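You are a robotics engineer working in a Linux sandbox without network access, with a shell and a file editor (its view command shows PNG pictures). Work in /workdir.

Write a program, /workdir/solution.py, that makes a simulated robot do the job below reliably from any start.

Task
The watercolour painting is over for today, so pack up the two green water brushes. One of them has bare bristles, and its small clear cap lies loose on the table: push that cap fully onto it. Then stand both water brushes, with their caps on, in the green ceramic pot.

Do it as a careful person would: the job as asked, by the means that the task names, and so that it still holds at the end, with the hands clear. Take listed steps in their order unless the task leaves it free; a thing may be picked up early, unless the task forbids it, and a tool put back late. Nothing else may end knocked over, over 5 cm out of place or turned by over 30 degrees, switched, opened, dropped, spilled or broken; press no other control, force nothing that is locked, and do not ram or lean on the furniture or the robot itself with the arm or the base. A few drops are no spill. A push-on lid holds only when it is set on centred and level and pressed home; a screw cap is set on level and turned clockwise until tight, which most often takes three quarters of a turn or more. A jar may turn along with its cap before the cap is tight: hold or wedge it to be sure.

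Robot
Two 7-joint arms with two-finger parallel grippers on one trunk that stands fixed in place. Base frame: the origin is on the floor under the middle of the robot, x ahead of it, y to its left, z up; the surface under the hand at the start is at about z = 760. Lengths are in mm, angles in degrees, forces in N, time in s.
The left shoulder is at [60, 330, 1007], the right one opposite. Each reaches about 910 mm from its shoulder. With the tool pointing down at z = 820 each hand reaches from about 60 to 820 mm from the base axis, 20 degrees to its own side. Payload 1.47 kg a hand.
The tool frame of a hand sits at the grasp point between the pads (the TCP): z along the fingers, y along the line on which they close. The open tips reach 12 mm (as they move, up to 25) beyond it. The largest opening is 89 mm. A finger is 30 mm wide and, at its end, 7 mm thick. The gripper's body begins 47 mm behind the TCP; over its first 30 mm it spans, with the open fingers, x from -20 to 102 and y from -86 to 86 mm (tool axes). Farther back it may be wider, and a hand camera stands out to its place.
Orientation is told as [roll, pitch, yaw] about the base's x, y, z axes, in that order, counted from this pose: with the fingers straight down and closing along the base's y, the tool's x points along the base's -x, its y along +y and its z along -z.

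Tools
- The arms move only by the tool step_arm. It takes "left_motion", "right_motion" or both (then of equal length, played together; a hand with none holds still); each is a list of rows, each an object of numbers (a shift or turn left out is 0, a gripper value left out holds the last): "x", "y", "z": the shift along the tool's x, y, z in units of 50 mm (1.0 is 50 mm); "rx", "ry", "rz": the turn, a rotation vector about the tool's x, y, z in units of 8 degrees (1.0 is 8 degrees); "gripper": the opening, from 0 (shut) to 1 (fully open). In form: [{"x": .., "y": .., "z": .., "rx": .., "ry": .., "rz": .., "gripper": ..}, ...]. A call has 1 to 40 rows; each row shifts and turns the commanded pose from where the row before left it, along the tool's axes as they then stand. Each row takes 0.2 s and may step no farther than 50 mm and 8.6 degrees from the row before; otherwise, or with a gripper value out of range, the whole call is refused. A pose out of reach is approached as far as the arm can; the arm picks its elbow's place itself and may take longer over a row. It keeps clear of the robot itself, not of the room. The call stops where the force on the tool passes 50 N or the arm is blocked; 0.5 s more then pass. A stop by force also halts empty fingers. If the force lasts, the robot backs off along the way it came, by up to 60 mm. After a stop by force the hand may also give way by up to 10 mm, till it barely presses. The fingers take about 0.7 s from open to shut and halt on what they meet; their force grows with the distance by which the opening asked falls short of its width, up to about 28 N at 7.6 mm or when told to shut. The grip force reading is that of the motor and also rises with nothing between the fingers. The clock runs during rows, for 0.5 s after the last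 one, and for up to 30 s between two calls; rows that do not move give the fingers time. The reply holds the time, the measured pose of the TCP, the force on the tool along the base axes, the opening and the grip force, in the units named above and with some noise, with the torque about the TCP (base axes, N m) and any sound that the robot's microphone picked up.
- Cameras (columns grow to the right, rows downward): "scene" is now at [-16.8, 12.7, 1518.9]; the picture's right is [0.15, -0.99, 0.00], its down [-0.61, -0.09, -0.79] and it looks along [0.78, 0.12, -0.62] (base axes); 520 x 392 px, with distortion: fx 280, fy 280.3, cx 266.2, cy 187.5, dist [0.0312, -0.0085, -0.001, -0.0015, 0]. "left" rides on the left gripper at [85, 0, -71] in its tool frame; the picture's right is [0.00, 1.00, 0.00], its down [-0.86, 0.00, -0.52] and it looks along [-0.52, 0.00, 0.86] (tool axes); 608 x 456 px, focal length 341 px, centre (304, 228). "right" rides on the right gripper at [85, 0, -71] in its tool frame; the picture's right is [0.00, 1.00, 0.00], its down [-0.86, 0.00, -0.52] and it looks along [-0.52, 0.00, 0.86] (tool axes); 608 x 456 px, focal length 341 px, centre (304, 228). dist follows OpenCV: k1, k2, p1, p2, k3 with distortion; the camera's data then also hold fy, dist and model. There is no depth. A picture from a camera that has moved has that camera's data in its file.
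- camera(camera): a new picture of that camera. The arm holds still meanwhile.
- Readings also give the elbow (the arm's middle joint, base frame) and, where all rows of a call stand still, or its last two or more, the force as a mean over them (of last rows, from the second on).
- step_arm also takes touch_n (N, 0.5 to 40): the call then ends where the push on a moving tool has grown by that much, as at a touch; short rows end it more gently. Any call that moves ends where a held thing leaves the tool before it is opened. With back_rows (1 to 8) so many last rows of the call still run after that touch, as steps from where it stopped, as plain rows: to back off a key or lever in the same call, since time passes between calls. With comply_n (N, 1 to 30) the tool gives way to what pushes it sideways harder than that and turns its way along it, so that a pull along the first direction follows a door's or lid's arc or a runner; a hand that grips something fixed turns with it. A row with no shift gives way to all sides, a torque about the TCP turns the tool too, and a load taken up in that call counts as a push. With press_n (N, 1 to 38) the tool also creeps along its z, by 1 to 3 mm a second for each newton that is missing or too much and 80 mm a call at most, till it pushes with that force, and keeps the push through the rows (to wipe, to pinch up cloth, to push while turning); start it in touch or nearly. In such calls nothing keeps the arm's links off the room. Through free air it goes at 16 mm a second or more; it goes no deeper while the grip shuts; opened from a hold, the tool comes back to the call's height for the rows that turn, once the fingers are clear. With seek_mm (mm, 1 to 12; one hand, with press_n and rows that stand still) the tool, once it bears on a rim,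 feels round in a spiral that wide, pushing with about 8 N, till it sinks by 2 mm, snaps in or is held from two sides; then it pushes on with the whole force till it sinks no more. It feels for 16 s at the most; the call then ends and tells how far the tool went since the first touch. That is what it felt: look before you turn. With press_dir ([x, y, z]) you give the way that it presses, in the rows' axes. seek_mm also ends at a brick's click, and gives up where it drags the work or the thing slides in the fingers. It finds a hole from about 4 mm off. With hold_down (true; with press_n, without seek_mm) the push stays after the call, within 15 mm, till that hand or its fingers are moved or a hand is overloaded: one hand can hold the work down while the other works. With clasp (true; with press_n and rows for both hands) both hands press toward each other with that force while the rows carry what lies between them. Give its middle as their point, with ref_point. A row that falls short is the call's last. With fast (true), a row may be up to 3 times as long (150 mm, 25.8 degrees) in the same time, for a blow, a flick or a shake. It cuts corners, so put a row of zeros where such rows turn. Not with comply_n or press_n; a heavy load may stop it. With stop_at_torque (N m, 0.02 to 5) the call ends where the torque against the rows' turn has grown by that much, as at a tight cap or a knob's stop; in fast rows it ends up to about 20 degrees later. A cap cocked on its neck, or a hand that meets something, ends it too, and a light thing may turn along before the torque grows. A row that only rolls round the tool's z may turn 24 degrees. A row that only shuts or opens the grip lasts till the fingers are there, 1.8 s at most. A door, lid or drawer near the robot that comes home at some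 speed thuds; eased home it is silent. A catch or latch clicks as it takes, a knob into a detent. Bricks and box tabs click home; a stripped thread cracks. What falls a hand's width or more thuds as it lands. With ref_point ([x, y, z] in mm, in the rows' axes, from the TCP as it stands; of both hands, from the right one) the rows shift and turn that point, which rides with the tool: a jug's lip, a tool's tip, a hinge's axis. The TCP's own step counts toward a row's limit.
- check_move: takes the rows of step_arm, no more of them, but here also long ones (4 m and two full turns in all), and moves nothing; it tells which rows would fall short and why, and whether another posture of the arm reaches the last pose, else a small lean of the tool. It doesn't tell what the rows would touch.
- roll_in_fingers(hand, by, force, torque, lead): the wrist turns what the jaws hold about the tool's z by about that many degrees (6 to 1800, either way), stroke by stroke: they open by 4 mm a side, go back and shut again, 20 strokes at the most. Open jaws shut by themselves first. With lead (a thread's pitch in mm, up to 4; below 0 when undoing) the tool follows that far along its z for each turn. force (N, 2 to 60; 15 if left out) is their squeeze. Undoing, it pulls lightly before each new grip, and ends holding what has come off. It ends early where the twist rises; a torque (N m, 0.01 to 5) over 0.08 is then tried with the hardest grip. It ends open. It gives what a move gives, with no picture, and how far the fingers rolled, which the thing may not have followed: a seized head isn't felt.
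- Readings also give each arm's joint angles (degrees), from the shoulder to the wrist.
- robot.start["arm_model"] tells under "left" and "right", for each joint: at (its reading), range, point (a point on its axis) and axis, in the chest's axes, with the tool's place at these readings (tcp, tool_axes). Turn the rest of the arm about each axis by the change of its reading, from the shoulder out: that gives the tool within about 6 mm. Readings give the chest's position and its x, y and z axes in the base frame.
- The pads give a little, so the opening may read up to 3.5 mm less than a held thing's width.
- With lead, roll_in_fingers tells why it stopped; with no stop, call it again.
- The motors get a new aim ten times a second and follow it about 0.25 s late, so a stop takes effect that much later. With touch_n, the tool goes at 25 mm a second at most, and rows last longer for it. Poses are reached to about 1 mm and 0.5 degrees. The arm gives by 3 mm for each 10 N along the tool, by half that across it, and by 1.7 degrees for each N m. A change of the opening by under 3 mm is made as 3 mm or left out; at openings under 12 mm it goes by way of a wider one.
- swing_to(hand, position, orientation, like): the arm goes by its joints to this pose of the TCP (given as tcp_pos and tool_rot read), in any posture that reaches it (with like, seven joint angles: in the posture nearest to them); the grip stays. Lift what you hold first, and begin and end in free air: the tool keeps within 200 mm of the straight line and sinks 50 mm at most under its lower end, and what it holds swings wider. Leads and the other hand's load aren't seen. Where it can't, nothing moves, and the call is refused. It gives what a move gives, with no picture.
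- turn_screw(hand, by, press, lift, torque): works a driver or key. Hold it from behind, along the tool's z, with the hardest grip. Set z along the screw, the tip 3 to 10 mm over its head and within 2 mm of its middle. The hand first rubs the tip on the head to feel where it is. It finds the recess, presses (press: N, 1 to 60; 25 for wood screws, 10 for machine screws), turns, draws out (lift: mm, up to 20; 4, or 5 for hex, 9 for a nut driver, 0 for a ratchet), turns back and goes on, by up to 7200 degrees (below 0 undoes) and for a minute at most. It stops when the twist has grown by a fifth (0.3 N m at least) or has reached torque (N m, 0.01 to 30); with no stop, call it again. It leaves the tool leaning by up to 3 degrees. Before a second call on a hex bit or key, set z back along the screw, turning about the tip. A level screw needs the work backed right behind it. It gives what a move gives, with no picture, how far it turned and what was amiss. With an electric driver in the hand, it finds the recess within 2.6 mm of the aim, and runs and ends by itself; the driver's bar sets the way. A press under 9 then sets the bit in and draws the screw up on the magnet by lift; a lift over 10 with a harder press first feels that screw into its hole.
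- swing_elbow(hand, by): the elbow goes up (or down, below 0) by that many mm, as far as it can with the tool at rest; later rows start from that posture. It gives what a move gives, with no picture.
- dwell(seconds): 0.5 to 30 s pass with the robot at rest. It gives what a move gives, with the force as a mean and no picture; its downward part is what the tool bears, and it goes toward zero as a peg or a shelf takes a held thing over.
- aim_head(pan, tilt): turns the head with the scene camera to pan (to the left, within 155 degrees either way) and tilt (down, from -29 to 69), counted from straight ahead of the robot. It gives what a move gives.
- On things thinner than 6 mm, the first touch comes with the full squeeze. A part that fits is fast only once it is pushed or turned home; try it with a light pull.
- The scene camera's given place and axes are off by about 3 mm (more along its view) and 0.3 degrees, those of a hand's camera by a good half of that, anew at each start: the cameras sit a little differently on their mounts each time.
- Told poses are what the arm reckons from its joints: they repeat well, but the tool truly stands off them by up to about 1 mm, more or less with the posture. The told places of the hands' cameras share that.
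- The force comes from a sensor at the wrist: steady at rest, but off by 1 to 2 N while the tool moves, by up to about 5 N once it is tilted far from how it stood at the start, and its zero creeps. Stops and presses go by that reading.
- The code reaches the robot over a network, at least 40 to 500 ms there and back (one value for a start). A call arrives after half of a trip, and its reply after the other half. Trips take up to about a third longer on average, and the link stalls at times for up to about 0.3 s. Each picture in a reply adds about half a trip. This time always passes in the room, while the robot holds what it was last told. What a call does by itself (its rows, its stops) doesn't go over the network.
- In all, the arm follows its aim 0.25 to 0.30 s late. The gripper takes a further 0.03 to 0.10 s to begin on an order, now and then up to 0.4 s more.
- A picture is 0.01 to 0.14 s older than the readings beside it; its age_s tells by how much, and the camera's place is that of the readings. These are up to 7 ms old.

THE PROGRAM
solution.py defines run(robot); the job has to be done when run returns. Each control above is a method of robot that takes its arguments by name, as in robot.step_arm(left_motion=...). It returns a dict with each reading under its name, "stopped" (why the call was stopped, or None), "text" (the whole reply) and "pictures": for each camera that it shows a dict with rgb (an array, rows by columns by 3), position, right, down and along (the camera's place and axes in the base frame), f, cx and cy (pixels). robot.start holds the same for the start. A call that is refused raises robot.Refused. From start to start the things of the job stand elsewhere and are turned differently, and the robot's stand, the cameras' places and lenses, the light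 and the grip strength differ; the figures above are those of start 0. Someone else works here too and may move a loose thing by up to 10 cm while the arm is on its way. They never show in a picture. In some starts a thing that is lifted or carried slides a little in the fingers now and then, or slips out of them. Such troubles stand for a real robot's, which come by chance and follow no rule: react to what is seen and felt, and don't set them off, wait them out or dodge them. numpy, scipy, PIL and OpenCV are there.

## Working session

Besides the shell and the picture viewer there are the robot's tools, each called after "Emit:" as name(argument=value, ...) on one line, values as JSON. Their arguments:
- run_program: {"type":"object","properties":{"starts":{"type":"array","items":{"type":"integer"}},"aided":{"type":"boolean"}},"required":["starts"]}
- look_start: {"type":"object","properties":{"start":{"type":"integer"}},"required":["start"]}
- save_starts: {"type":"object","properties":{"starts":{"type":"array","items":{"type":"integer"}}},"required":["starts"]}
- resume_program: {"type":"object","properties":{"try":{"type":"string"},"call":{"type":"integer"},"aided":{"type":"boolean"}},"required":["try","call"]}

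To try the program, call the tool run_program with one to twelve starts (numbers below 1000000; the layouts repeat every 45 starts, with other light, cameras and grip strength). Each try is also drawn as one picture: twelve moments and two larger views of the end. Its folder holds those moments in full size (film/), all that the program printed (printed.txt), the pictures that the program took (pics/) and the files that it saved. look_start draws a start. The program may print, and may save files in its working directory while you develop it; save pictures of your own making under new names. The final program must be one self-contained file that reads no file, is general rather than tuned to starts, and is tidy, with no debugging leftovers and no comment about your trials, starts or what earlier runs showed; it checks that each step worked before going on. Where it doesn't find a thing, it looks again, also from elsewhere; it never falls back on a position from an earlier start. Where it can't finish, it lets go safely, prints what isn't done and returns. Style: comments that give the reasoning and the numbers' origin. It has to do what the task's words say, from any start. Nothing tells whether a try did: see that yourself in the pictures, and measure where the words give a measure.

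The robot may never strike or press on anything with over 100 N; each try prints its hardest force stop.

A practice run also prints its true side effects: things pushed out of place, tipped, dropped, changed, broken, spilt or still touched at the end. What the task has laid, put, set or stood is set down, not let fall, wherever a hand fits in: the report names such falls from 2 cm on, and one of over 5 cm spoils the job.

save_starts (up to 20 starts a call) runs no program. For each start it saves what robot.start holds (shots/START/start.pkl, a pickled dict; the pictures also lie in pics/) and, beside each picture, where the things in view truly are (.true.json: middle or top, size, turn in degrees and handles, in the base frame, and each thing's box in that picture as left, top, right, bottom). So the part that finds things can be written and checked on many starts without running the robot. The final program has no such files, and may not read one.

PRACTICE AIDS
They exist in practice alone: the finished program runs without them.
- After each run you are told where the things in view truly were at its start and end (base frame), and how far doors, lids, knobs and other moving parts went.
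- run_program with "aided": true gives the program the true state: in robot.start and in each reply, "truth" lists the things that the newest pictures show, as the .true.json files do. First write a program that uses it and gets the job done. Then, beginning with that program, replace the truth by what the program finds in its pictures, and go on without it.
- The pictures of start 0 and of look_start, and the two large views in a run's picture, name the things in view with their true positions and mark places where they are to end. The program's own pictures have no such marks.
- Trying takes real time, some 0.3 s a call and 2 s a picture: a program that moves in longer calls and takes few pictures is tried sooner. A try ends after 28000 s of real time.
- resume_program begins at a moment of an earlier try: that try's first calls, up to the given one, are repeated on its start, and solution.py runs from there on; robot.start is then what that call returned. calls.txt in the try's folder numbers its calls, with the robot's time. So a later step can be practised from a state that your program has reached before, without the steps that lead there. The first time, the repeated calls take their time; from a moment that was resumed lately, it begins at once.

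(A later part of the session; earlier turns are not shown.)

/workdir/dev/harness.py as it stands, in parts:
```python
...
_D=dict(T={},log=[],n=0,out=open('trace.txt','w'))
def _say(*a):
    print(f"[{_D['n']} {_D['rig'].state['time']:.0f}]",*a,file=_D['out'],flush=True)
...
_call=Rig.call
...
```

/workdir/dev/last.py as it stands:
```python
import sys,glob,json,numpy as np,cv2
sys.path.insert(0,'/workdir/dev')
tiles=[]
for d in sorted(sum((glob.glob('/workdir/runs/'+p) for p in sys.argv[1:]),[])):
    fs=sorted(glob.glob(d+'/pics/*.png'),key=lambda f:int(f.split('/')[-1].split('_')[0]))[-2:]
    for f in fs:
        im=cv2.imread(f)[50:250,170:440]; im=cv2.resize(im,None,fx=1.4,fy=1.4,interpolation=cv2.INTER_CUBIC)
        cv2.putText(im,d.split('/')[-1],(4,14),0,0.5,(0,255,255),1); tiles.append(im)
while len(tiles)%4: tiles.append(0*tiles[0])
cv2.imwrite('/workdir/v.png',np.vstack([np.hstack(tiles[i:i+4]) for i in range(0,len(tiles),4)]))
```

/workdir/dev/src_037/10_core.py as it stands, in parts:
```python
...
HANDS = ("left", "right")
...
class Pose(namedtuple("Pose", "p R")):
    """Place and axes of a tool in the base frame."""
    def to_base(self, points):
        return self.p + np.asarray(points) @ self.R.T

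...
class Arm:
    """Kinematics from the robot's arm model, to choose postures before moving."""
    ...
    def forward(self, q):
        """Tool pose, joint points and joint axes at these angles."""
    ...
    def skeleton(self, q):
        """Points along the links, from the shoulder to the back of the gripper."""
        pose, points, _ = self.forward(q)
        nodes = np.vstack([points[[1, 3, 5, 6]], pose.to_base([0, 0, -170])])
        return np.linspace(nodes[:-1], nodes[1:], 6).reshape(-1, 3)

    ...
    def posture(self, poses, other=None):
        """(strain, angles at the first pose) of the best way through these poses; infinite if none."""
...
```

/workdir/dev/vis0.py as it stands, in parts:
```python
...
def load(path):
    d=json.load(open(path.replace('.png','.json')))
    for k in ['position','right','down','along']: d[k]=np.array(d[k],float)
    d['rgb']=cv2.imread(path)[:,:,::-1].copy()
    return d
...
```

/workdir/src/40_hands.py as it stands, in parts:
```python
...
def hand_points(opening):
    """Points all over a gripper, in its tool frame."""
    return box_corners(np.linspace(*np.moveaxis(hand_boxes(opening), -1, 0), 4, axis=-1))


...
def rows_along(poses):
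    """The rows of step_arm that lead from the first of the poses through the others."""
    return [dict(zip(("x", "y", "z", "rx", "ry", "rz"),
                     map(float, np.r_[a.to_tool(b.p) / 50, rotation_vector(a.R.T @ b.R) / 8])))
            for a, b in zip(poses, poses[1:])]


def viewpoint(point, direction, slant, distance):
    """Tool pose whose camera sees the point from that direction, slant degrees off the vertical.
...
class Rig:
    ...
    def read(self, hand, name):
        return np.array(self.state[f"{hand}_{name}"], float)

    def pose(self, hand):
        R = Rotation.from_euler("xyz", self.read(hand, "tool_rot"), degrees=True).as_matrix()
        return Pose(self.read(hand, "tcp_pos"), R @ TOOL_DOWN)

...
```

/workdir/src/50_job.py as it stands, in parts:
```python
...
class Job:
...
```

```bash
cd /workdir; cat dev/harness.py dev/p478.py build.sh; ls runs | tail -15; ls runs/043_start684; sed -n 215,240p runs/043_start684/calls.txt | cut -c1-300
```

```text
# ======== development harness (not part of the final program)
import pickle,time,inspect,traceback
_real_run=run
_C='painting water brush cap';_P='painting water brush';_S='spare water brush';_POT='brush pot'
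_D=dict(T={},log=[],n=0,out=open('trace.txt','w'))
def _say(*a):
    print(f"[{_D['n']} {_D['rig'].state['time']:.0f}]",*a,file=_D['out'],flush=True)
def _tax(t):
    a=np.radians(t['yaw']-90);k=np.radians(t['tilt'])
    return np.array([np.cos(a)*np.sin(k),np.sin(a)*np.sin(k),np.cos(k)])
np.set_printoptions(suppress=True,precision=2,linewidth=170)
_call=Rig.call
def call(self,tool,**k):
    _D['rig']=self
    r=_call(self,tool,**k); _D['n']+=tool!='check_move'
    if tool=='check_move' and 'fall short' in r['text']: _say('CHECK',r['text'][:200])
    if r.get('stopped') and 'as much as was asked' not in r['stopped']: _say('STOP',r['stopped'])
    if r.get('heard'): _say('HEARD',r['heard'])
    if tool=='step_arm' and 'left_motion' in k and 'right_motion' in k:
        l=inspect.stack()[1].frame.f_locals.get('line')
        if l: _D.setdefault('seq',[]).append(f"{(self.read(l.cap_hand,'wrist_force')-l.unloaded)@l.way:.0f}/{((self.pose(l.cap_hand).p-l.poses[l.cap_hand].p)-(self.pose(l.brush_hand).p-l.poses[l.brush_hand].p))@l.way:.1f}")
    if tool=='camera':
        h=k['camera']; job=_D.get('job'); tag=[f.function for f in inspect.stack()[2:5]]
        for t in r.get('truth') or []:
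            if 'centre' in t and t['name'] in (_C,_P,_S,_POT): _D['T'][t['name']]=t
        _D['log'].append(dict(n=_D['n'],tag=tag[0],stack=tag,hand=h,pic=r['pictures'][h],truth=r.get('truth'),poses={x:tuple(self.pose(x)) for x in HANDS},width={x:self.width(x) for x in HANDS},
            held={x:t and (t.kind.name,tuple(t.rod)) for x,t in job.held.items()},mounts=dict(self.mounts),gains=dict(self.gains),pot=job.scene.pot,
            lying=[(t.kind.name,tuple(t.rod)) for t in job.scene.lying],standing=[tuple(t.rod) for t in job.scene.standing]))
    return r
Rig.call=call
def _wrap(name,after=None):
    f=getattr(Job,name)
    def g(self,*a,**k):
        _D['job']=self; t0=time.process_time()
        r=f(self,*a,**k)
        _say(name,*(x for x in a if isinstance(x,(str,int,float))),after(self,r,*a) if after else '',*([f'cpu {time.process_time()-t0:.1f}'] if time.process_time()-t0>3 else []))
        return r
    setattr(Job,name,g)
def _rod(t): return f"{t.kind.name} {t.rod.start.round(1)} {t.rod.way.round(3)}"
def _held(j,h):
    t=j.held[h]
    if t is None: return ''
    p=j.rig.pose(h); c=t.rod.at(19 if t.kind is CAP else 74); o=f"{t.kind.name} c{c.round(1)} w{t.rod.way.round(3)} {j.rig.width(h)}"
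    T=[x for n,x in _D['T'].items() if n in ((_C,) if t.kind is CAP else (_P,_S))]
    if T:
        x=min(T,key=lambda x:np.linalg.norm(p.to_tool(x['centre']))); o+=f" true{p.to_tool(x['centre']).round(1)}{(_tax(x)@p.R).round(2)}"
    return o
_fit=fit_rod
def fit_rod(likeness,*a,**k):
    r=_fit(likeness,*a,**k); who=[f.name for f in traceback.extract_stack(limit=3)[:2]]
    if 'find_brushes' not in who and '<genexpr>' not in who and 'find_caps' not in who and 'find_standing' not in who: _D.setdefault('sc',[]).append(round(r[1],2))
    return r
def _sc(): return _D.pop('sc',[])
_wrap('survey',lambda j,r:f"{j.rig.mounts} {j.rig.gains} pot {j.scene.pot} {[_rod(t) for t in j.scene.lying]} clutter {len(j.scene.clutter)}")
_wrap('inspect',lambda j,r,*a:f"{a[0].round()} {[_rod(t) for t in j.scene.lying]}")
_wrap('plan_grasp',lambda j,r,h,t:r and f"{t.kind.name} cost {r.cost:.1f} proper {r.proper} {t.rod.in_tool(r.poses[1]).start.round(1)} z{r.poses[1].R[:,2].round(2)}")
_wrap('sight',lambda j,r,h,t:f"{_rod(t)} {_sc()}")
_wrap('feel_down',lambda j,r,*a:f"early {r:.1f}")
_wrap('check_hold',lambda j,r,h,*a:f"{_held(j,h)} {_sc()}")
_wrap('lay_down',lambda j,r,*h:_rod(j.scene.lying[-1]))
_wrap('plan_meeting',lambda j,r,*a:f"{r.p.round()} z{r.R[:,2].round(2)}")
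_wrap('measure_cap',lambda j,r,a,b:f"{_held(j,b)} {_sc()}")
_wrap('measure_brush',lambda j,r,a,b:f"{_held(j,a)} | {_held(j,b)} {_sc()}")
_wrap('gap',lambda j,r,a,b:f"{r:.1f} F{j.rig.pose(b).R.T@j.rig.read(b,'wrist_force')} w {j.rig.width(a)} {j.rig.width(b)}")
_wrap('press',lambda j,r,l,*a:f"{r:.1f} seq {' '.join(_D.pop('seq',[]))} F{j.rig.pose(l.cap_hand).R.T@(j.rig.read(l.cap_hand,'wrist_force')-l.unloaded)}")
_wrap('regrip',lambda j,r,*a:f"w {j.rig.width(r.cap_hand)}")
_wrap('plan_standing',lambda j,r,h:r and f"n{len(r[1])} foot {(r[1][-1][0].start-j.scene.pot).round()} way {r[1][-1][0].way.round(2)} z{r[0][-1].R[:,2].round(2)} wait {r[0][0].p.round()}")
_wrap('watch',lambda j,r,*a:r and f"{r[0].eye.round()}"); _wrap('put_in')
_wrap('look_into_pot',lambda j,r,*a:f"{j.scene.pot} {[_rod(t) for t in j.scene.standing]}")
_wrap('park',lambda j,r,h:'LADEN' if j.held[h] else ''); _wrap('empty_hands')
_fc=find_caps
def find_caps(*a):
    r=_fc(*a); _D.pop('sc',0); _say('caps',[(x.at(19)[:2].round().tolist(),round(s,2)) for x,s in r]); return r
_wrap('tip_over')
_step=Job.step
def step(self):
    try: _step(self)
    except Trouble as t:
        _say('TROUBLE',t); _D['tr']=_D.get('tr',0)+1
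        if _D['tr']>=_D.get('max_tr',10): raise SystemExit('dev stop')
        raise
Job.step=step
def run(robot):
    if 'arm_model' not in robot.start:
        s0=pickle.load(open('/workdir/shots/0/start.pkl','rb')); print('arm model borrowed')
        robot.start.update({k:v for k,v in s0.items() if k not in robot.start})
    _D['T'].update({t['name']:t for t in robot.start.get('truth') or [] if 'centre' in t and t['name'] in (_C,_P,_S,_POT)})
    try: _D.get('main',_real_run)(robot)
    finally: pickle.dump(_D['log'],open('log.pkl','wb'))
_ways=Job.ways
def ways(self,hand,goal,joints):
    t0=time.process_time(); now=self.rig.pose(hand); n=0
    for w in _ways(self,hand,goal,joints):
        n+=1
        if self.held[hand] or time.process_time()-t0>1.5: _say('way',hand,now.p.round(),*[p.p.round() for p in w],goal.p.round(),f'cpu {time.process_time()-t0:.1f}')
        yield w
    _say('CHECK no more ways after',n,hand,now.p.round(),goal.p.round(),f'cpu {time.process_time()-t0:.1f}')
Job.ways=ways
_wrap('open_low',lambda j,r,h:f"{j.rig.pose(h).p}")

def _main(robot):
    j=Job(robot); _D['job']=j; rig=_D['rig']=j.rig; h='left'
    L=pickle.load(open('/workdir/runs/041_start478/log.pkl','rb')); e=next(e for e in L if e['n']==141)
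    j.scene.pot=e['pot']; w=unit(np.array([-1,0,0.05])); j.held[h]=Thing(CAPPED,Rod(np.array([51.7,-0.1,19.4])-74*w,w))
    rods=ways_into_pot(j.scene.pot,255,12,0)[0][1]
    places=[(rod,np.cross(heading(345),rod.way)) for rod in rods]
    poses=[pose_for(j.held[h].rod,*p) for p in places]
    print(rig.pose(h).p,poses[0].p,rig.pose(h).R.round(2),poses[0].R.round(2))
    pts=j.scene.points(j.scene.pot,200)
    def rep(tag):
        r=robot.camera(camera='scene'); t=[t for t in r['truth'] if t['name']=='brush pot']
        print(tag,rig.pose(h).p,'F',rig.read(h,'wrist_force'),'gap',round(clearance(rig.pose(h),13,pts),1),[(x.get('centre') or x.get('top')) for x in t])
    rep('start')
    for k,p in enumerate(poses[:-1]):
        st=rig.move(h,p,step=20,touch_n=7); rep(f'{k} {st}')
    print(j.feel_down(h,poses[-1],-Z)); rep('down')
    j.let_go(h); rep('open')
    now=rig.pose(h); rig.move(h,now.shifted(-45*now.R[:,2]),step=15); rep('back')
    rig.move(h,now.shifted(100*Z-45*now.R[:,2]),step=15); rep('up')
_D['main']=_main
#!/bin/sh
cd /workdir; cat src/*.py dev/harness.py "$@" > solution.py; python3 -c "import solution" && echo built
040_start509
041_start478
042_start478
043_start1027
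043_start1077
043_start541
043_start588
043_start636
043_start684
043_start732
043_start784
043_start833
043_start880
043_start930
043_start978
calls.txt
film
film.png
pics
printed.txt
solution.py
215 361.9 s step_arm
216 363.1 s step_arm
217 365.5 s step_arm
218 366.9 s step_arm
219 368.1 s step_arm
220 369.4 s step_arm
221 369.7 s camera
222 384.5 s check_move
223 389.0 s step_arm
224 390.2 s step_arm
225 391.0 s check_move
226 391.4 s check_move
227 391.7 s check_move
228 392.1 s check_move
229 393.6 s step_arm
230 394.9 s step_arm
231 396.4 s check_move
232 400.0 s step_arm
233 403.7 s step_arm
234 404.9 s step_arm
235 406.4 s step_arm
236 406.8 s check_move
237 410.0 s step_arm
238 411.7 s step_arm
239 412.0 s check_move
240 413.8 s step_arm
```

```bash
cd /workdir; python3 - <<'E'
s=open('dev/harness.py').read()
s=s.replace("""    r=_call(self,tool,**k); _D['n']""","""    if tool=='swing_to': _say('SWING',k['hand'],self.pose(k['hand']).p,np.round(k['position']),np.round(k['orientation']),'like',np.round(k['like']),'now',self.read(k['hand'],'joint angles'))
    r=_call(self,tool,**k); _D['n']""")
s=s.replace("r['text'][:200]","r['text'][:500]")
open('dev/harness.py','w').write(s)
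E
echo "_D['max_tr']=2" > dev/two.py; ./build.sh dev/two.py; head -8 runs/043_start684/printed.txt
```

```text
built
Trying again: swing_to was refused: it found no way there; nothing moved.
Trying again: swing_to was refused: it found no way there; nothing moved.
Trying again: swing_to was refused: it found no way there; nothing moved.
Trying again: swing_to was refused: it found no way there; nothing moved.
Trying again: swing_to was refused: it found no way there; nothing moved.
Trying again: swing_to was refused: it found no way there; nothing moved.
Trying again: swing_to was refused: it found no way there; nothing moved.
Trying again: swing_to was refused: it found no way there; nothing moved.
```

Emit:
run_program(starts=[684], aided=true)

```text
start 684: the program crashed; ended at 485 s after 275 calls; force stops 0; side effects: none; picture: runs/044_start684/film.png
truly, at the start (base frame, mm): painting water brush middle [602.0, -182.0, 768.0], turned -179.0 degrees; brush pot top [278.0, 157.0, 767.0], turned -128.0 degrees; spare water brush middle [655.0, 197.0, 768.0], turned -79.0 degrees; stamped watercolour card middle [617.0, -9.0, 760.0], its own corners [[534.0, 87.0, 760.0], [543.0, -131.0, 760.0], [672.0, -125.0, 760.0], [744.0, 96.0, 760.0]], 100% lying open; brush pot middle [278.0, 157.0, 810.0], turned -128.0 degrees; black gesso jar lid middle [619.0, 270.0, 814.0], turned 5.0 degrees; black gesso jar middle [619.0, 270.0, 789.0], turned 5.0 degrees; black disc magnet middle [779.0, -187.0, 770.0], turned -98.0 degrees; spare water brush cap middle [596.0, 185.0, 771.0], turned -79.0 degrees; black disc magnet middle [778.0, -207.0, 770.0], turned -84.0 degrees; black disc magnet middle [780.0, -225.0, 770.0], turned -87.0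 degrees; quarter sheet of kitchen paper middle [675.0, -345.0, 760.0], its own corners [[613.0, -298.0, 760.0], [628.0, -407.0, 760.0], [737.0, -392.0, 760.0], [722.0, -283.0, 760.0]], 100% lying open; black disc magnet middle [797.0, -187.0, 770.0], turned -70.0 degrees; black disc magnet middle [796.0, -204.0, 770.0], turned -102.0 degrees; black disc magnet middle [798.0, -222.0, 770.0], turned -85.0 degrees; heat tool switch middle [669.0, 375.0, 804.0], slid to 0.0 (shut 0.0, open 8.0)
truly, at the end (base frame, mm): painting water brush middle [295.0, 138.0, 840.0], turned -105.0 degrees; spare water brush middle [468.0, 68.0, 768.0], turned -45.0 degrees; flat gesso brush middle [609.0, 534.0, 765.0], turned -2.0 degrees; white art board middle [610.0, -500.0, 761.0], turned -3.0 degrees; heat tool cord middle [645.0, 540.0, 767.0]; black ink pad lid middle [610.0, -720.0, 774.0], turned -94.0 degrees; black ink pad middle [610.0, -720.0, 767.0], turned -94.0 degrees; heat tool middle [672.0, 411.0, 782.0], turned 86.0 degrees; black gesso jar lid middle [619.0, 270.0, 814.0], turned 5.0 degrees; quarter sheet of kitchen paper middle [675.0, -345.0, 760.0], its own corners [[613.0, -298.0, 760.0], [628.0, -407.0, 760.0], [737.0, -392.0, 760.0], [722.0, -283.0, 760.0]], 100% lying open; black gesso jar middle [619.0, 270.0, 789.0], turned 5.0 degrees; peony rubber stamp middle [790.0, -575.0, 771.0], turned -95.0 degrees; sprig rubber stamp middle [780.0, -470.0, 771.0], turned -86.0 degrees; tulip rubber stamp middle [785.0, -685.0, 771.0], turned -87.0 degrees; upper clip handle middle [662.0, 235.0, 770.0], turned to -0.0 degrees (shut 0.0, open 24.0)
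truly, parts that move: heat tool switch slides from 0 (shut) to 8 (open) mm: 0 at the start, 0 to 0 on the way, 0 at the end; upper clip handle turns from 0 (shut) to 24 (open) degrees: -0 at the start, -0 to -0 on the way, -0 at the end; journal cover turns from 0 (shut) to 189 (open) degrees: -0 at the start, -0 to -0 on the way, -0 at the end
Trying again: swing_to was refused: it found no way there; nothing moved.
dev stop
```

```bash
cd /workdir; grep -n "plan_standing" runs/044_start684/trace.txt; tail -45 runs/044_start684/trace.txt | cut -c1-620
```

```text
52:[148 266] plan_standing left n9 foot [ 12.  -0. -93.] way [ 0.05 -0.2   0.98] z[-0.26 -0.95 -0.18] wait [350. -37. 825.] cpu 19.5
66:[180 369] plan_standing left n9 foot [-20.   3. -93.] way [-0.   -0.21  0.98] z[-0.5  -0.84 -0.22] wait [267. -51. 825.] cpu 15.7
84:[209 444] plan_standing left n9 foot [-20.   3. -93.] way [-0.   -0.21  0.98] z[-0.5  -0.83 -0.23] wait [265. -50. 822.] cpu 13.1
[150 292] park right 
[150 292] way left [502.  21. 879.] [502.  21. 914.] [426.  -8. 904.] [350. -37. 895.] [350. -37. 825.] cpu 0.1
[154 314] park right 
[154 314] watch left [  23.   10. 1036.]
[155 314] check_hold left capped brush c[55.1  0.2 18.6] w[-1.    0.01 -0.  ] 13.3 true[55.   0.4 18.1][ 1.   -0.05  0.01] [0.58]
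[158 329] feel_down left early 1.4
[158 329] put_in left 
[166 345] look_into_pot 380 [277.73 158.51 860.  ] ['capped brush [287.7 160.4 770. ] [ 0.08 -0.28  0.96]']
[166 345] plan_grasp left capped brush cost 1.4 proper True [127.8   1.6  24.3] z[-0.05  0.24 -0.97]
[169 354] sight left capped brush [726.9 211.2 764.4] [-0.98 -0.19  0.05] [0.62]
[172 358] sight left capped brush [727.2 211.7 764.4] [-0.98 -0.19  0.05] [0.64]
[176 365] feel_down left early -0.3
[180 369] check_hold left capped brush c[55.   1.  20.1] w[-1.   -0.03 -0.05] 13.3 true[54.4  0.9 21. ][-1.   -0.03 -0.04] [0.72, 0.63]
[180 369] plan_standing left n9 foot [-20.   3. -93.] way [-0.   -0.21  0.98] z[-0.5  -0.84 -0.22] wait [267. -51. 825.] cpu 15.7
[180 369] way left [602. 183. 834.] [602. 183. 834.] [435.  66. 917.] [ 267.  -51. 1000.] [267. -51. 825.] cpu 1.1
[182 393] CHECK right hand would fall short: row 3, 4 (row 3: the arm would meet the robot's body; short by 33.0 mm and 8.0 degrees; no clear posture reaches the last pose from here; it does with the tool turned by [-12.0, 0.0, -9.0] degrees about the base axes)
[182 393] CHECK right hand would fall short: row 3, 4 (row 3: the arm would meet the robot's body; short by 33.0 mm and 8.0 degrees; no clear posture reaches the last pose from here; it does with the tool turned by [-12.0, 0.0, -9.0] degrees about the base axes)
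[182 393] CHECK right hand would fall short: row 3, 4 (row 3: the arm would meet the robot's body; short by 45.0 mm and 11.0 degrees; no clear posture reaches the last pose from here; it does with the tool turned by [-12.0, 0.0, -9.0] degrees about the base axes)
[182 393] CHECK right hand would fall short: row 3, 4 (row 3: the arm would meet the robot's body; short by 33.0 mm and 8.0 degrees; no clear posture reaches the last pose from here; it does with the tool turned by [-12.0, 0.0, -9.0] degrees about the base axes)
[183 397] SWING right [ 448.9 -560.8 1060.3] [  91.   82. 1060.] [ -0. -37.  -0.] like [ 71. -11.  31. 118. -31.  82. -71.] now [-35.4  -5.7   4.4 107.9   0.6  77.3 -30.9]
[183 397] TROUBLE swing_to was refused: it found no way there; nothing moved
[184 398] way left [268. -51. 825.] [ 268.  -51. 1000.] [319. -11. 932.] [370.  29. 864.] [370.  29. 829.] cpu 0.1
[186 407] feel_down left early -1.5
[188 410] lay_down left left capped brush [460.5 120.5 764.4] [-0.71 -0.71  0.05]
[188 410] empty_hands 
[194 420] inspect [406.  66. 768.] ['capped brush [460.2 120.2 764.4] [-0.7  -0.71  0.05]']
[194 420] plan_grasp left capped brush cost 0.0 proper True [127.8   0.   20.6] z[ 0.  0. -1.]
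[197 427] sight left capped brush [460.3 121.1 764.4] [-0.69 -0.72  0.05] [0.62]
[200 432] sight left capped brush [460.8 121.  764.4] [-0.69 -0.72  0.05] [0.62]
[205 440] feel_down left early 0.3
[209 444] check_hold left capped brush c[54.1  0.8 16.9] w[-1.   -0.03 -0.05] 12.2 true[52.7  1.6 17.3][-1.   -0.02 -0.05] [0.67, 0.59]
[209 444] plan_standing left n9 foot [-20.   3. -93.] way [-0.   -0.21  0.98] z[-0.5  -0.83 -0.23] wait [265. -50. 822.] cpu 13.1
[209 444] way left [372.  29. 831.] [372.  29. 866.] [319. -10. 931.] [265. -50. 997.] [265. -50. 822.] cpu 0.3
[210 462] CHECK right hand would fall short: row 3, 4 (row 3: the arm would meet the robot's body; short by 33.0 mm and 8.0 degrees; no clear posture reaches the last pose from here; it does with the tool turned by [-12.0, 0.0, -9.0] degrees about the base axes)
[210 462] CHECK right hand would fall short: row 3, 4 (row 3: the arm would meet the robot's body; short by 33.0 mm and 8.0 degrees; no clear posture reaches the last pose from here; it does with the tool turned by [-12.0, 0.0, -9.0] degrees about the base axes)
[210 462] CHECK right hand would fall short: row 3, 4 (row 3: the arm would meet the robot's body; short by 34.0 mm and 8.0 degrees; no clear posture reaches the last pose from here; it does with the tool turned by [-12.0, 0.0, -9.0] degrees about the base axes)
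[210 462] CHECK right hand would fall short: row 3, 4 (row 3: the arm would meet the robot's body; short by 33.0 mm and 8.0 degrees; no clear posture reaches the last pose from here; it does with the tool turned by [-12.0, 0.0, -9.0] degrees about the base axes)
[211 466] SWING right [ 449.1 -560.9 1060. ] [  91.   82. 1060.] [ -0. -37.  -0.] like [ 71. -11.  31. 118. -31.  82. -71.] now [-35.4  -5.6   4.4 107.9   0.5  77.3 -30.9]
[211 466] TROUBLE swing_to was refused: it found no way there; nothing moved
[212 467] way left [265. -51. 822.] [265. -51. 892.] [348. -11. 876.] [430.  30. 860.] [430.  30. 825.] cpu 0.1
[214 476] feel_down left early 0.1
[216 478] lay_down left left capped brush [520.5 120.5 764.4] [-0.71 -0.71  0.05]
[216 478] empty_hands 
[217 483] park left 
[218 485] park right 
```

```bash
cd /workdir; cat > dev/pbody.py <<'E'

def _main(robot):
    j=Job(robot); _D['job']=j; rig=_D['rig']=j.rig; rng=np.random.default_rng(1); out=[]
    for h in HANDS:
        arm=rig.arms[h]; now=rig.pose(h); n=0
        while n<260:
            aim=np.array([rng.uniform(220,480),rng.uniform(-350,350),rng.uniform(760,850)])
            post=viewpoint(aim,rng.uniform(0,360),rng.choice([55,40,20,0,-20,-40,-55]),rng.uniform(200,450))
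            if np.hypot(post.p[0],post.p[1]*0.5)>300: continue
            s,q=arm.posture([post])
            if s>3: continue
            n+=1
            mid=Pose(np.array([430,post.p[1],max(post.p[2],950)]),arm.forward((rig.read(h,'joint angles')+q)/2)[0].R)
            t=robot.check_move(**{h+'_motion':rows_along([now,mid,post])})['text']
            out.append((h,tuple(post),q,t))
    pickle.dump(out,open('body.pkl','wb'))
_D['main']=_main
E
./build.sh dev/pbody.py
```

```text
built
```

Emit:
run_program(starts=[0], aided=true)

```text
start 0: the program ran to its end; ended at 99 s after 520 calls; force stops 0; side effects: none; picture: runs/045_start0/film.png
truly, at the start (base frame, mm): painting water brush middle [702.0, -232.0, 768.0], turned -179.0 degrees; spare water brush middle [755.0, 147.0, 768.0], turned -79.0 degrees; brush pot middle [544.0, 60.0, 810.0], turned 80.0 degrees; black gesso jar lid middle [719.0, 220.0, 814.0], turned 5.0 degrees; black ink pad lid middle [710.0, -770.0, 774.0], turned -94.0 degrees; black ink pad middle [710.0, -770.0, 767.0], turned -94.0 degrees; spare water brush cap middle [696.0, 135.0, 771.0], turned -79.0 degrees; white art board middle [710.0, -550.0, 761.0], turned -3.0 degrees; black gesso jar middle [719.0, 220.0, 789.0], turned 5.0 degrees; upper clip handle middle [762.0, 185.0, 770.0], turned to -0.0 degrees (shut 0.0, open 24.0); heat tool switch middle [769.0, 325.0, 804.0], slid to 0.0 (shut 0.0, open 8.0); wide letter clip middle [765.0, 181.0, 764.0], turned -142.0 degrees
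truly, at the end (base frame, mm): painting water brush middle [702.0, -232.0, 768.0], turned -179.0 degrees; spare water brush middle [755.0, 147.0, 768.0], turned -79.0 degrees; brush pot middle [544.0, 60.0, 810.0], turned 80.0 degrees; black gesso jar lid middle [719.0, 220.0, 814.0], turned 5.0 degrees; black ink pad lid middle [710.0, -770.0, 774.0], turned -94.0 degrees; black ink pad middle [710.0, -770.0, 767.0], turned -94.0 degrees; spare water brush cap middle [696.0, 135.0, 771.0], turned -79.0 degrees; white art board middle [710.0, -550.0, 761.0], turned -3.0 degrees; black gesso jar middle [719.0, 220.0, 789.0], turned 5.0 degrees; upper clip handle middle [762.0, 185.0, 770.0], turned to -0.0 degrees (shut 0.0, open 24.0); heat tool switch middle [769.0, 325.0, 804.0], slid to 0.0 (shut 0.0, open 8.0); wide letter clip middle [765.0, 181.0, 764.0], turned -142.0 degrees
truly, parts that move: upper clip handle turns from 0 (shut) to 24 (open) degrees: -0 at the start, -0 to -0 on the way, -0 at the end; heat tool switch slides from 0 (shut) to 8 (open) mm: 0 at the start, 0 to 0 on the way, 0 at the end
```

```bash
cd /workdir; cat src/*.py > dev/cur.py; cat > dev/abody.py <<'E'
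import pickle,re,collections,sys
sys.path.insert(0,'dev')
from cur import *
np.set_printoptions(suppress=True,precision=0,linewidth=170)
D=pickle.load(open('runs/045_start0/body.pkl','rb')); s0=pickle.load(open('shots/0/start.pkl','rb'))
arms={h:Arm(s0,h) for h in HANDS}
C=collections.Counter(re.sub(r'-?\d+\.?\d*','N',t)[:170] for *_,t in D)
for k,v in C.most_common(25): print(v,k)
rows=[]
for h,p,q,t in D:
    p=Pose(*p); bad="robot's body" in t
    pts=p.to_base(hand_points(89)); sk=arms[h].skeleton(q)
    k=np.argmin(np.hypot(pts[:,0],pts[:,1]))
    rows.append((np.hypot(*pts[k,:2]),bad,'no clear posture' in t,'fall short' in t,pts[k],np.hypot(sk[6:,0],sk[6:,1]).min()))
rows.sort(key=lambda r:r[0])
for r in rows:
    if r[0]<110 or r[1]: print(round(r[0]),*[int(x) for x in r[1:4]],r[4],round(r[5]))
E
python3 dev/abody.py | head -230
```

```text
315 every row is in reach
43 right hand would fall short: row N, N (row N: the arm would meet the other arm; short by N mm and N degrees; another posture of the arm reaches the last pose)
23 left hand would fall short: row N (row N: the arm would meet the other arm; short by N mm and N degrees; no clear posture reaches the last pose from here; it does with th
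20 left hand would fall short: row N, N (row N: the arm is stretched; short by N mm and N degrees; no clear posture reaches the last pose from here)
17 right hand would fall short: row N, N (row N: the arm would meet the other arm; short by N mm and N degrees; no clear posture reaches the last pose from here; it does wit
14 right hand would fall short: row N, N (row N: the arm would meet the robot's body; short by N mm and N degrees; another posture of the arm reaches the last pose)
11 left hand would fall short: row N (row N: the arm would meet the robot's body; short by N mm and N degrees; no clear posture reaches the last pose from here; it does with
10 right hand would fall short: row N, N (row N: joint N at its end (N is at the shoulder); short by N mm and N degrees; another posture of the arm reaches the last pose)
10 right hand would fall short: row N, N (row N: the arm would meet the other arm; short by N mm and N degrees; no clear posture reaches the last pose from here)
9 right hand would fall short: row N (row N: the arm would meet the other arm; short by N mm and N degrees; another posture of the arm reaches the last pose)
6 left hand would fall short: row N (row N: the arm would meet the robot's body; short by N mm and N degrees; no clear posture reaches the last pose from here)
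5 left hand would fall short: row N, N (row N: the arm is stretched; short by N mm and N degrees; no clear posture reaches the last pose from here; it does with the tool tu
4 right hand would fall short: row N, N (row N: joint N, N at its end (N is at the shoulder); short by N mm and N degrees; no clear posture reaches the last pose from here)
4 right hand would fall short: row N (row N: the arm would meet the robot's body; short by N mm and N degrees; no clear posture reaches the last pose from here; it does wit
4 right hand would fall short: row N, N (row N: joint N at its end (N is at the shoulder); short by N mm and N degrees; no clear posture reaches the last pose from here; it
3 left hand would fall short: row N (row N: the arm would meet the other arm; short by N mm and N degrees; another posture of the arm reaches the last pose)
3 left hand would fall short: row N (row N: the arm would meet the other arm; short by N mm and N degrees; no clear posture reaches the last pose from here)
3 right hand would fall short: row N (row N: the arm would meet the robot's body; short by N mm and N degrees; another posture of the arm reaches the last pose)
3 right hand would fall short: row N (row N: the arm would meet the robot's body; short by N mm and N degrees; no clear posture reaches the last pose from here)
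2 left hand would fall short: row N, N (row N: the arm is stretched; short by N mm and N degrees; another posture of the arm reaches the last pose)
2 right hand would fall short: row N (row N: the arm would meet the other arm; short by N mm and N degrees; no clear posture reaches the last pose from here)
2 right hand would fall short: row N, N (row N: joint N, N at its end (N is at the shoulder); short by N mm and N degrees; another posture of the arm reaches the last pose)
1 left hand would fall short: row N (row N: joint N, N at its end (N is at the shoulder); short by N mm and N degrees; no clear posture reaches the last pose from here)
1 left hand would fall short: row N (row N: the arm would meet the robot's body; short by N mm and N degrees; another posture of the arm reaches the last pose)
1 left hand would fall short: row N (row N: the arm is stretched; short by N mm and N degrees; another posture of the arm reaches the last pose)
1 1 1 1 [ -1.   0. 909.] 25
1 1 1 1 [ -0.   1. 912.] 26
1 0 0 0 [  -1.    0. 1112.] 85
1 1 1 1 [   1.   -0. 1074.] 44
2 0 0 0 [   1.   -2. 1092.] 44
2 0 0 0 [  2.  -1. 889.] 134
2 0 0 0 [  -0.    2. 1393.] 35
2 0 0 0 [  -1.   -2. 1123.] 60
2 0 0 0 [   1.    2. 1059.] 75
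3 0 0 0 [   0.   -3. 1085.] 98
3 1 1 1 [  -3.    0. 1036.] 43
4 1 1 1 [   3.   -2. 1064.] 83
4 0 0 0 [  -3.    2. 1328.] 81
5 0 0 0 [  -4.   -3. 1282.] 59
5 0 1 1 [   5.   -1. 1022.] 19
5 0 0 0 [  -5.    2. 1074.] 64
5 0 0 0 [  -5.   -2. 1281.] 89
5 0 0 0 [  -5.   -3. 1198.] 84
5 0 0 0 [   5.   -2. 1165.] 55
5 0 0 0 [ -4.  -3. 972.] 130
6 0 0 0 [   6.   -0. 1151.] 57
6 1 1 1 [ -3.   5. 912.] 97
6 0 0 0 [  -4.   -5. 1239.] 55
6 1 1 1 [  2.   6. 991.] 112
7 0 1 1 [ -0.   7. 825.] 25
7 0 1 1 [  4.   6. 986.] 91
7 0 0 0 [   7.   -1. 1306.] 91
7 0 0 0 [  -1.   -7. 1092.] 98
7 0 0 0 [  -7.   -3. 1056.] 141
7 1 1 1 [ -0.   7. 988.] 58
8 0 0 1 [  -7.   -4. 1133.] 112
8 0 0 0 [  -5.    7. 1280.] 87
8 0 0 0 [  -1.   -8. 1044.] 9
10 1 1 1 [ -8.  -5. 901.] 128
11 0 0 0 [  10.    5. 1133.] 62
13 0 0 0 [   6.   12. 1277.] 135
13 0 0 0 [  -4.  -13. 1155.] 87
15 0 0 0 [  14.   -6. 1194.] 96
17 0 0 0 [  15.    7. 1067.] 20
18 0 1 1 [ 10.  15. 914.] 23
19 0 1 1 [ -6.  18. 932.] 112
20 0 0 1 [   6.  -19. 1264.] 144
21 1 0 1 [-18.  -9. 937.] 177
22 0 0 0 [ 14.  17. 958.] 45
23 0 0 0 [  -6.   22. 1055.] 111
24 0 0 0 [   8.   22. 1282.] 89
29 0 0 1 [  29.   -3. 1235.] 141
30 0 0 1 [  2.  30. 959.] 27
31 0 0 0 [  30.   -6. 1332.] 85
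31 0 0 0 [  16.   26. 1086.] 123
31 0 0 0 [  26.   17. 1100.] 32
33 0 1 1 [  1.  33. 889.] 33
33 0 0 0 [  31.   13. 1212.] 146
33 0 0 1 [-22. -25. 945.] 7
36 0 0 0 [  26.   26. 1170.] 40
36 0 0 0 [  15.  -33. 1100.] 127
37 0 0 0 [ -10.   36. 1250.] 93
39 0 0 0 [ 31. -24. 894.] 16
40 0 0 0 [  16.   37. 1305.] 80
41 0 0 0 [ 29. -29. 928.] 78
44 1 0 1 [  44.   -4. 1287.] 150
46 0 0 0 [  34.  -30. 1072.] 36
48 0 0 0 [ -24.  -42. 1257.] 149
50 1 0 1 [  -8.  -49. 1026.] 104
50 0 0 0 [  46.  -20. 1344.] 168
50 0 0 0 [  48.  -15. 1287.] 165
50 0 0 0 [  41.  -29. 1346.] 127
52 0 0 0 [  42.   30. 1101.] 147
52 0 0 1 [  45.   26. 1163.] 139
52 0 0 0 [  21.   48. 1074.] 102
54 0 0 0 [  44.   32. 1144.] 173
55 0 0 0 [ 47.  29. 914.] 119
57 0 1 1 [ 40.  40. 872.] 26
58 0 0 0 [  56.  -14. 1302.] 154
58 1 0 1 [  30.  -50. 1260.] 147
59 0 1 1 [ -14.  -57. 1173.] 28
60 0 0 0 [  44.  -40. 1361.] 162
60 0 0 1 [-29.  53. 973.] 39
61 0 0 0 [  53.  -30. 1155.] 147
61 0 0 0 [  20.  -58. 1357.] 92
61 0 0 0 [  55.  -28. 1338.] 116
63 0 0 1 [  63.   -3. 1229.] 156
64 0 0 0 [  46.   45. 1199.] 202
64 0 1 1 [  28.  -58. 1035.] 154
65 0 0 0 [  53.  -38. 1281.] 163
65 0 1 1 [  39.  -53. 1031.] 44
65 0 1 1 [ -19.  -63. 1330.] 58
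65 0 0 0 [  58.   30. 1325.] 131
66 0 0 0 [  63.  -16. 1157.] 118
66 0 0 0 [  58.   31. 1134.] 77
66 0 0 0 [  41.  -51. 1150.] 137
66 0 1 1 [ 26. -61. 898.] 63
67 0 0 0 [ 35. -57. 998.] 59
67 0 0 1 [  62.   26. 1123.] 85
68 0 0 0 [  -6.  -67. 1239.] 127
68 0 0 0 [ 50. -46. 988.] 102
69 0 0 0 [ 64. -25. 906.] 54
69 0 0 0 [ 16.  67. 931.] 196
69 0 0 0 [  -3.   69. 1242.] 161
69 0 0 0 [  35.  -60. 1210.] 203
72 0 0 0 [  39.   61. 1069.] 104
72 0 1 1 [ -9.  72. 992.] 171
73 0 0 0 [  64.  -34. 1244.] 173
73 0 0 0 [ -22.  -69. 1152.] 125
73 0 0 1 [-21.  70. 965.] 44
73 0 0 0 [  56.  -47. 1236.] 137
73 0 0 0 [  73.   -4. 1044.] 100
75 0 0 0 [  48.   57. 1210.] 196
76 0 0 1 [  -2.   76. 1202.] 26
77 0 1 1 [ -4.  77. 947.] 11
78 0 0 0 [  63.   46. 1334.] 159
78 0 0 0 [  17.  -77. 1378.] 169
79 0 0 0 [  74.   27. 1057.] 143
80 0 0 0 [  38.   70. 1260.] 119
80 0 1 1 [  45.  -66. 1198.] 140
80 1 0 1 [-67. -43. 980.] 235
80 0 0 0 [  18.   78. 1196.] 133
80 0 0 1 [  79.  -13. 1320.] 179
81 0 0 0 [  63.  -51. 1094.] 82
82 0 0 0 [  64.   51. 1012.] 155
82 0 0 1 [  53.   62. 1300.] 126
82 0 0 0 [  81.   15. 1064.] 158
82 0 0 1 [  -6.   82. 1159.] 46
83 0 1 1 [  25.  -79. 1313.] 102
83 0 0 0 [ 81. -18. 966.] 94
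84 0 0 1 [  66.  -52. 1042.] 165
84 0 0 0 [  65.   54. 1165.] 223
85 0 0 0 [  84.   10. 1374.] 119
85 0 0 0 [  75.  -40. 1253.] 167
86 0 1 1 [  47.  -72. 1125.] 81
86 0 0 0 [  83.  -24. 1422.] 151
87 0 0 1 [  86.   10. 1337.] 149
87 1 0 1 [  86.  -14. 1370.] 155
87 0 0 0 [  44.   76. 1061.] 196
88 0 0 1 [  85.   24. 1083.] 107
88 0 0 1 [  54.  -70. 1069.] 144
89 0 0 0 [ 14.  88. 973.] 105
90 0 0 1 [  37.   82. 1170.] 128
90 0 0 0 [   9.  -90. 1022.] 91
90 0 1 1 [ 56. -71. 970.] 31
93 1 0 1 [  90.  -21. 1408.] 189
93 0 1 1 [ -45.   82. 1018.] 84
93 0 0 0 [ 93.  -5. 977.] 82
94 1 1 1 [ -5.  93. 978.] 123
94 0 0 0 [  91.   24. 1222.] 167
94 0 0 0 [ 91. -23. 990.] 139
95 0 0 0 [  95.   -3. 1026.] 117
95 0 1 1 [  33.  -89. 1051.] 92
97 0 0 1 [  78.   57. 1348.] 127
98 0 0 1 [ 75.  63. 841.] 23
98 0 0 0 [  68.  -71. 1349.] 110
99 0 0 0 [  81.  -56. 1081.] 68
99 0 1 1 [ 70. -69. 952.] 74
99 0 0 1 [ -27.   96. 1035.] 115
100 0 1 1 [   5.  100. 1003.] 188
102 0 0 1 [  66.   78. 1081.] 91
103 1 0 1 [  60.  -84. 1163.] 175
104 0 0 0 [  71.   76. 1238.] 209
104 0 0 0 [ 100.   28. 1255.] 175
104 0 1 1 [ -27. -101. 1082.] 45
105 0 0 0 [  94.   46. 1435.] 132
105 0 0 0 [ -34. -100. 1347.] 173
106 0 0 0 [  45.  -95. 1289.] 240
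106 0 1 1 [-50. -93. 928.] 46
108 0 1 1 [  80.   73. 1007.] 101
108 0 1 1 [   5.  108. 1102.] 15
108 0 0 0 [  83.   69. 1119.] 169
108 0 0 1 [  99.   45. 1404.] 129
109 0 0 0 [  30.  105. 1244.] 197
109 0 0 0 [  99.  -47. 1163.] 125
110 0 0 1 [ -17.  108. 1084.] 78
110 0 0 0 [ 110.    7. 1200.] 188
114 1 0 1 [ 112.  -24. 1363.] 182
115 1 1 1 [ 26. 112. 938.] 181
116 1 1 1 [  -8. -116. 1322.] 213
120 1 1 1 [  29. -117. 1063.] 190
122 1 0 1 [  84.   89. 1357.] 141
127 1 0 1 [ -41.  120. 1062.] 56
136 1 1 1 [ -16.  135. 1056.] 229
139 1 0 1 [  33.  135. 1389.] 103
144 1 1 1 [ -36.  139. 1216.] 202
150 1 0 1 [  66. -135. 1206.] 221
166 1 0 1 [ 163.   29. 1205.] 201
168 1 1 1 [ -58.  157. 1249.] 248
171 1 1 1 [ -33. -168. 1052.] 47
173 1 1 1 [  33. -170. 1075.] 154
177 1 0 1 [ 147.  -99. 1180.] 256
182 1 0 1 [ 182.   -8. 1172.] 246
184 1 1 1 [ -36.  180. 1250.] 250
185 1 1 1 [  -6.  185. 1033.] 72
200 1 0 1 [ 188.  -66. 1076.] 268
200 1 0 1 [ 200.   11. 1083.] 261
232 1 1 1 [ 221.   70. 1179.] 257
235 1 1 1 [  34.  233. 1035.] 190
273 1 1 1 [ -20. -272. 1003.] 202
320 1 1 1 [  96.  306. 1063.] 294
360 1 1 1 [ 103. -345.  982.] 120
```

```bash
cd /workdir; cat > dev/abody.py <<'E'
import pickle,re,collections,sys
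sys.path.insert(0,'dev')
from cur import *
np.set_printoptions(suppress=True,precision=0,linewidth=170)
D=pickle.load(open('runs/045_start0/body.pkl','rb')); s0=pickle.load(open('shots/0/start.pkl','rb'))
arms={h:Arm(s0,h) for h in HANDS}
R=[]
for h,p,q,t in D:
    p=Pose(*p); bad="robot's body" in t and 'no clear' in t; ok='every row' in t
    if not (bad or ok): continue
    sk=arms[h].skeleton(q); R.append((min(sk[6:,0].min(),999),bad,h,p.p,sk[np.argmin(sk[6:,0])+6],p.to_base(hand_points(89))[:,0].min(),q))
R.sort(key=lambda r:r[0])
edges=[-400,-150,-100,-50,0,50,100,150,200,400]
for a,b in zip(edges,edges[1:]):
    s=[r for r in R if a<=r[0]<b]; print(a,b,len(s),sum(r[1] for r in s))
for r in R:
    if r[1]: print(round(r[0]),r[2],r[3],r[4],round(r[5]),r[6])
E
python3 dev/abody.py
```

```text
-400 -150 50 7
-150 -100 42 5
-100 -50 49 6
-50 0 54 1
0 50 58 4
50 100 81 1
100 150 6 1
150 200 0 0
200 400 0 0
-235 left [ 48. -84. 957.] [-235.  326.  964.] -257 [   9. -101.   77.  124.   40.   79.   63.]
-222 right [  -3. -254. 1029.] [-222. -200. 1155.] -309 [ -93. -101.  -60.  140.   -1.  144.  -86.]
-203 right [ -13. -331.  996.] [-203. -434. 1138.] -308 [ -93.  -31.  -57.  146.  -10.  126. -161.]
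-192 left [ 25. -27. 885.] [-192.  -52. 1023.] -304 [120.  28.   4. 114. -42. 104. 156.]
-175 left [ 41.  37. 917.] [-175.    3. 1055.] -287 [131.  16.  -6. 126. -36. 103. 156.]
-173 left [  40.  264. 1010.] [-173.  251. 1156.] -264 [ -99.  -93.  -58.  151.   -3.  143. -103.]
-161 left [ 44. 217. 929.] [-161.  149. 1070.] -274 [ 84. -10.  55. 150. -14. 105. 163.]
-130 left [ 50. 166. 955.] [-130.  195. 1138.] -247 [-121.  -91.  -60.  155.  -33.  157. -144.]
-113 left [ 87. -61. 910.] [-113.   31. 1044.] -242 [122.   8.  -2. 139. -67.  84. 148.]
-105 left [110.  43. 933.] [-105.    6. 1070.] -216 [116.   8.   1. 134. -43. 101. 154.]
-103 left [ 71.  69. 998.] [-103.   26. 1184.] -221 [105.  -7.  12. 130. -30. 106. 148.]
-102 right [   7.  -39. 1015.] [-102.  -63. 1248.] -231 [135. -17. -11. 129. -28.  97. -39.]
-94 left [  93.  318. 1010.] [ -94.  268. 1181.] -212 [-131.  -74.  -41.  160.    2.  134. -129.]
-93 right [ 113. -236. 1033.] [ -93. -562. 1113.] -53 [ 60. -79.  19. 154.  -3. 105. -87.]
-91 left [117. -29. 893.] [ -91.   41. 1029.] -215 [118.   8.  -0. 143. -66.  84. 152.]
-87 left [  14.  228. 1013.] [ -87.  215. 1148.] -224 [157. -49.  -5. 149. -16. 115. -20.]
-85 left [ 97.  48. 974.] [ -85.   74. 1155.] -210 [121. -15.  -1. 142. -43.  94. 141.]
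-57 right [  42. -214. 1020.] [ -57. -215. 1258.] -195 [141. -49.  -3. 149. -17. 115. -24.]
-42 right [  83. -250. 1026.] [ -42. -210. 1248.] -156 [-121.  -95.  -31.  151.   -1.  147.   56.]
15 left [ 114.  230. 1017.] [  15.  201. 1153.] -124 [151. -67. -14. 154. -26. 127. -23.]
46 left [ 150.  275. 1013.] [  46.  282. 1249.] -86 [141. -80.  -7. 159. -25. 134. -32.]
48 left [ 155.  380. 1013.] [  48.  368. 1248.] -83 [-140.  -82.    5.  160.   26.  135.   35.]
48 left [170. 257. 999.] [  48.  298. 1223.] -73 [135. -86.  -4. 165. -33. 129. 129.]
63 right [ 176. -384.  966.] [  63. -238. 1082.] 24 [-90. -61.   8. 162.  27. 110.  33.]
107 right [ 293.  107. 1087.] [ 107. -286. 1107.] 221 [  31.   24.   39.   69.   -6.  107. -150.]
```

```bash
cd /workdir; python3 dev/last.py '043*'; cat runs/043_start541/printed.txt | head; ls runs/043_start541/pics | tail -30
```

```text
Trying again: the brush did not get down to the pot's floor.
198_left.json
198_left.png
199_right.json
199_right.png
209_left.json
209_left.png
210_right.json
210_right.png
224_right.json
224_right.png
227_left.json
227_left.png
240_right.json
240_right.png
244_right.json
244_right.png
248_left.json
248_left.png
251_left.json
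251_left.png
259_left.json
259_left.png
267_right.json
267_right.png
270_left.json
270_left.png
281_right.json
281_right.png
284_right.json
284_right.png
```

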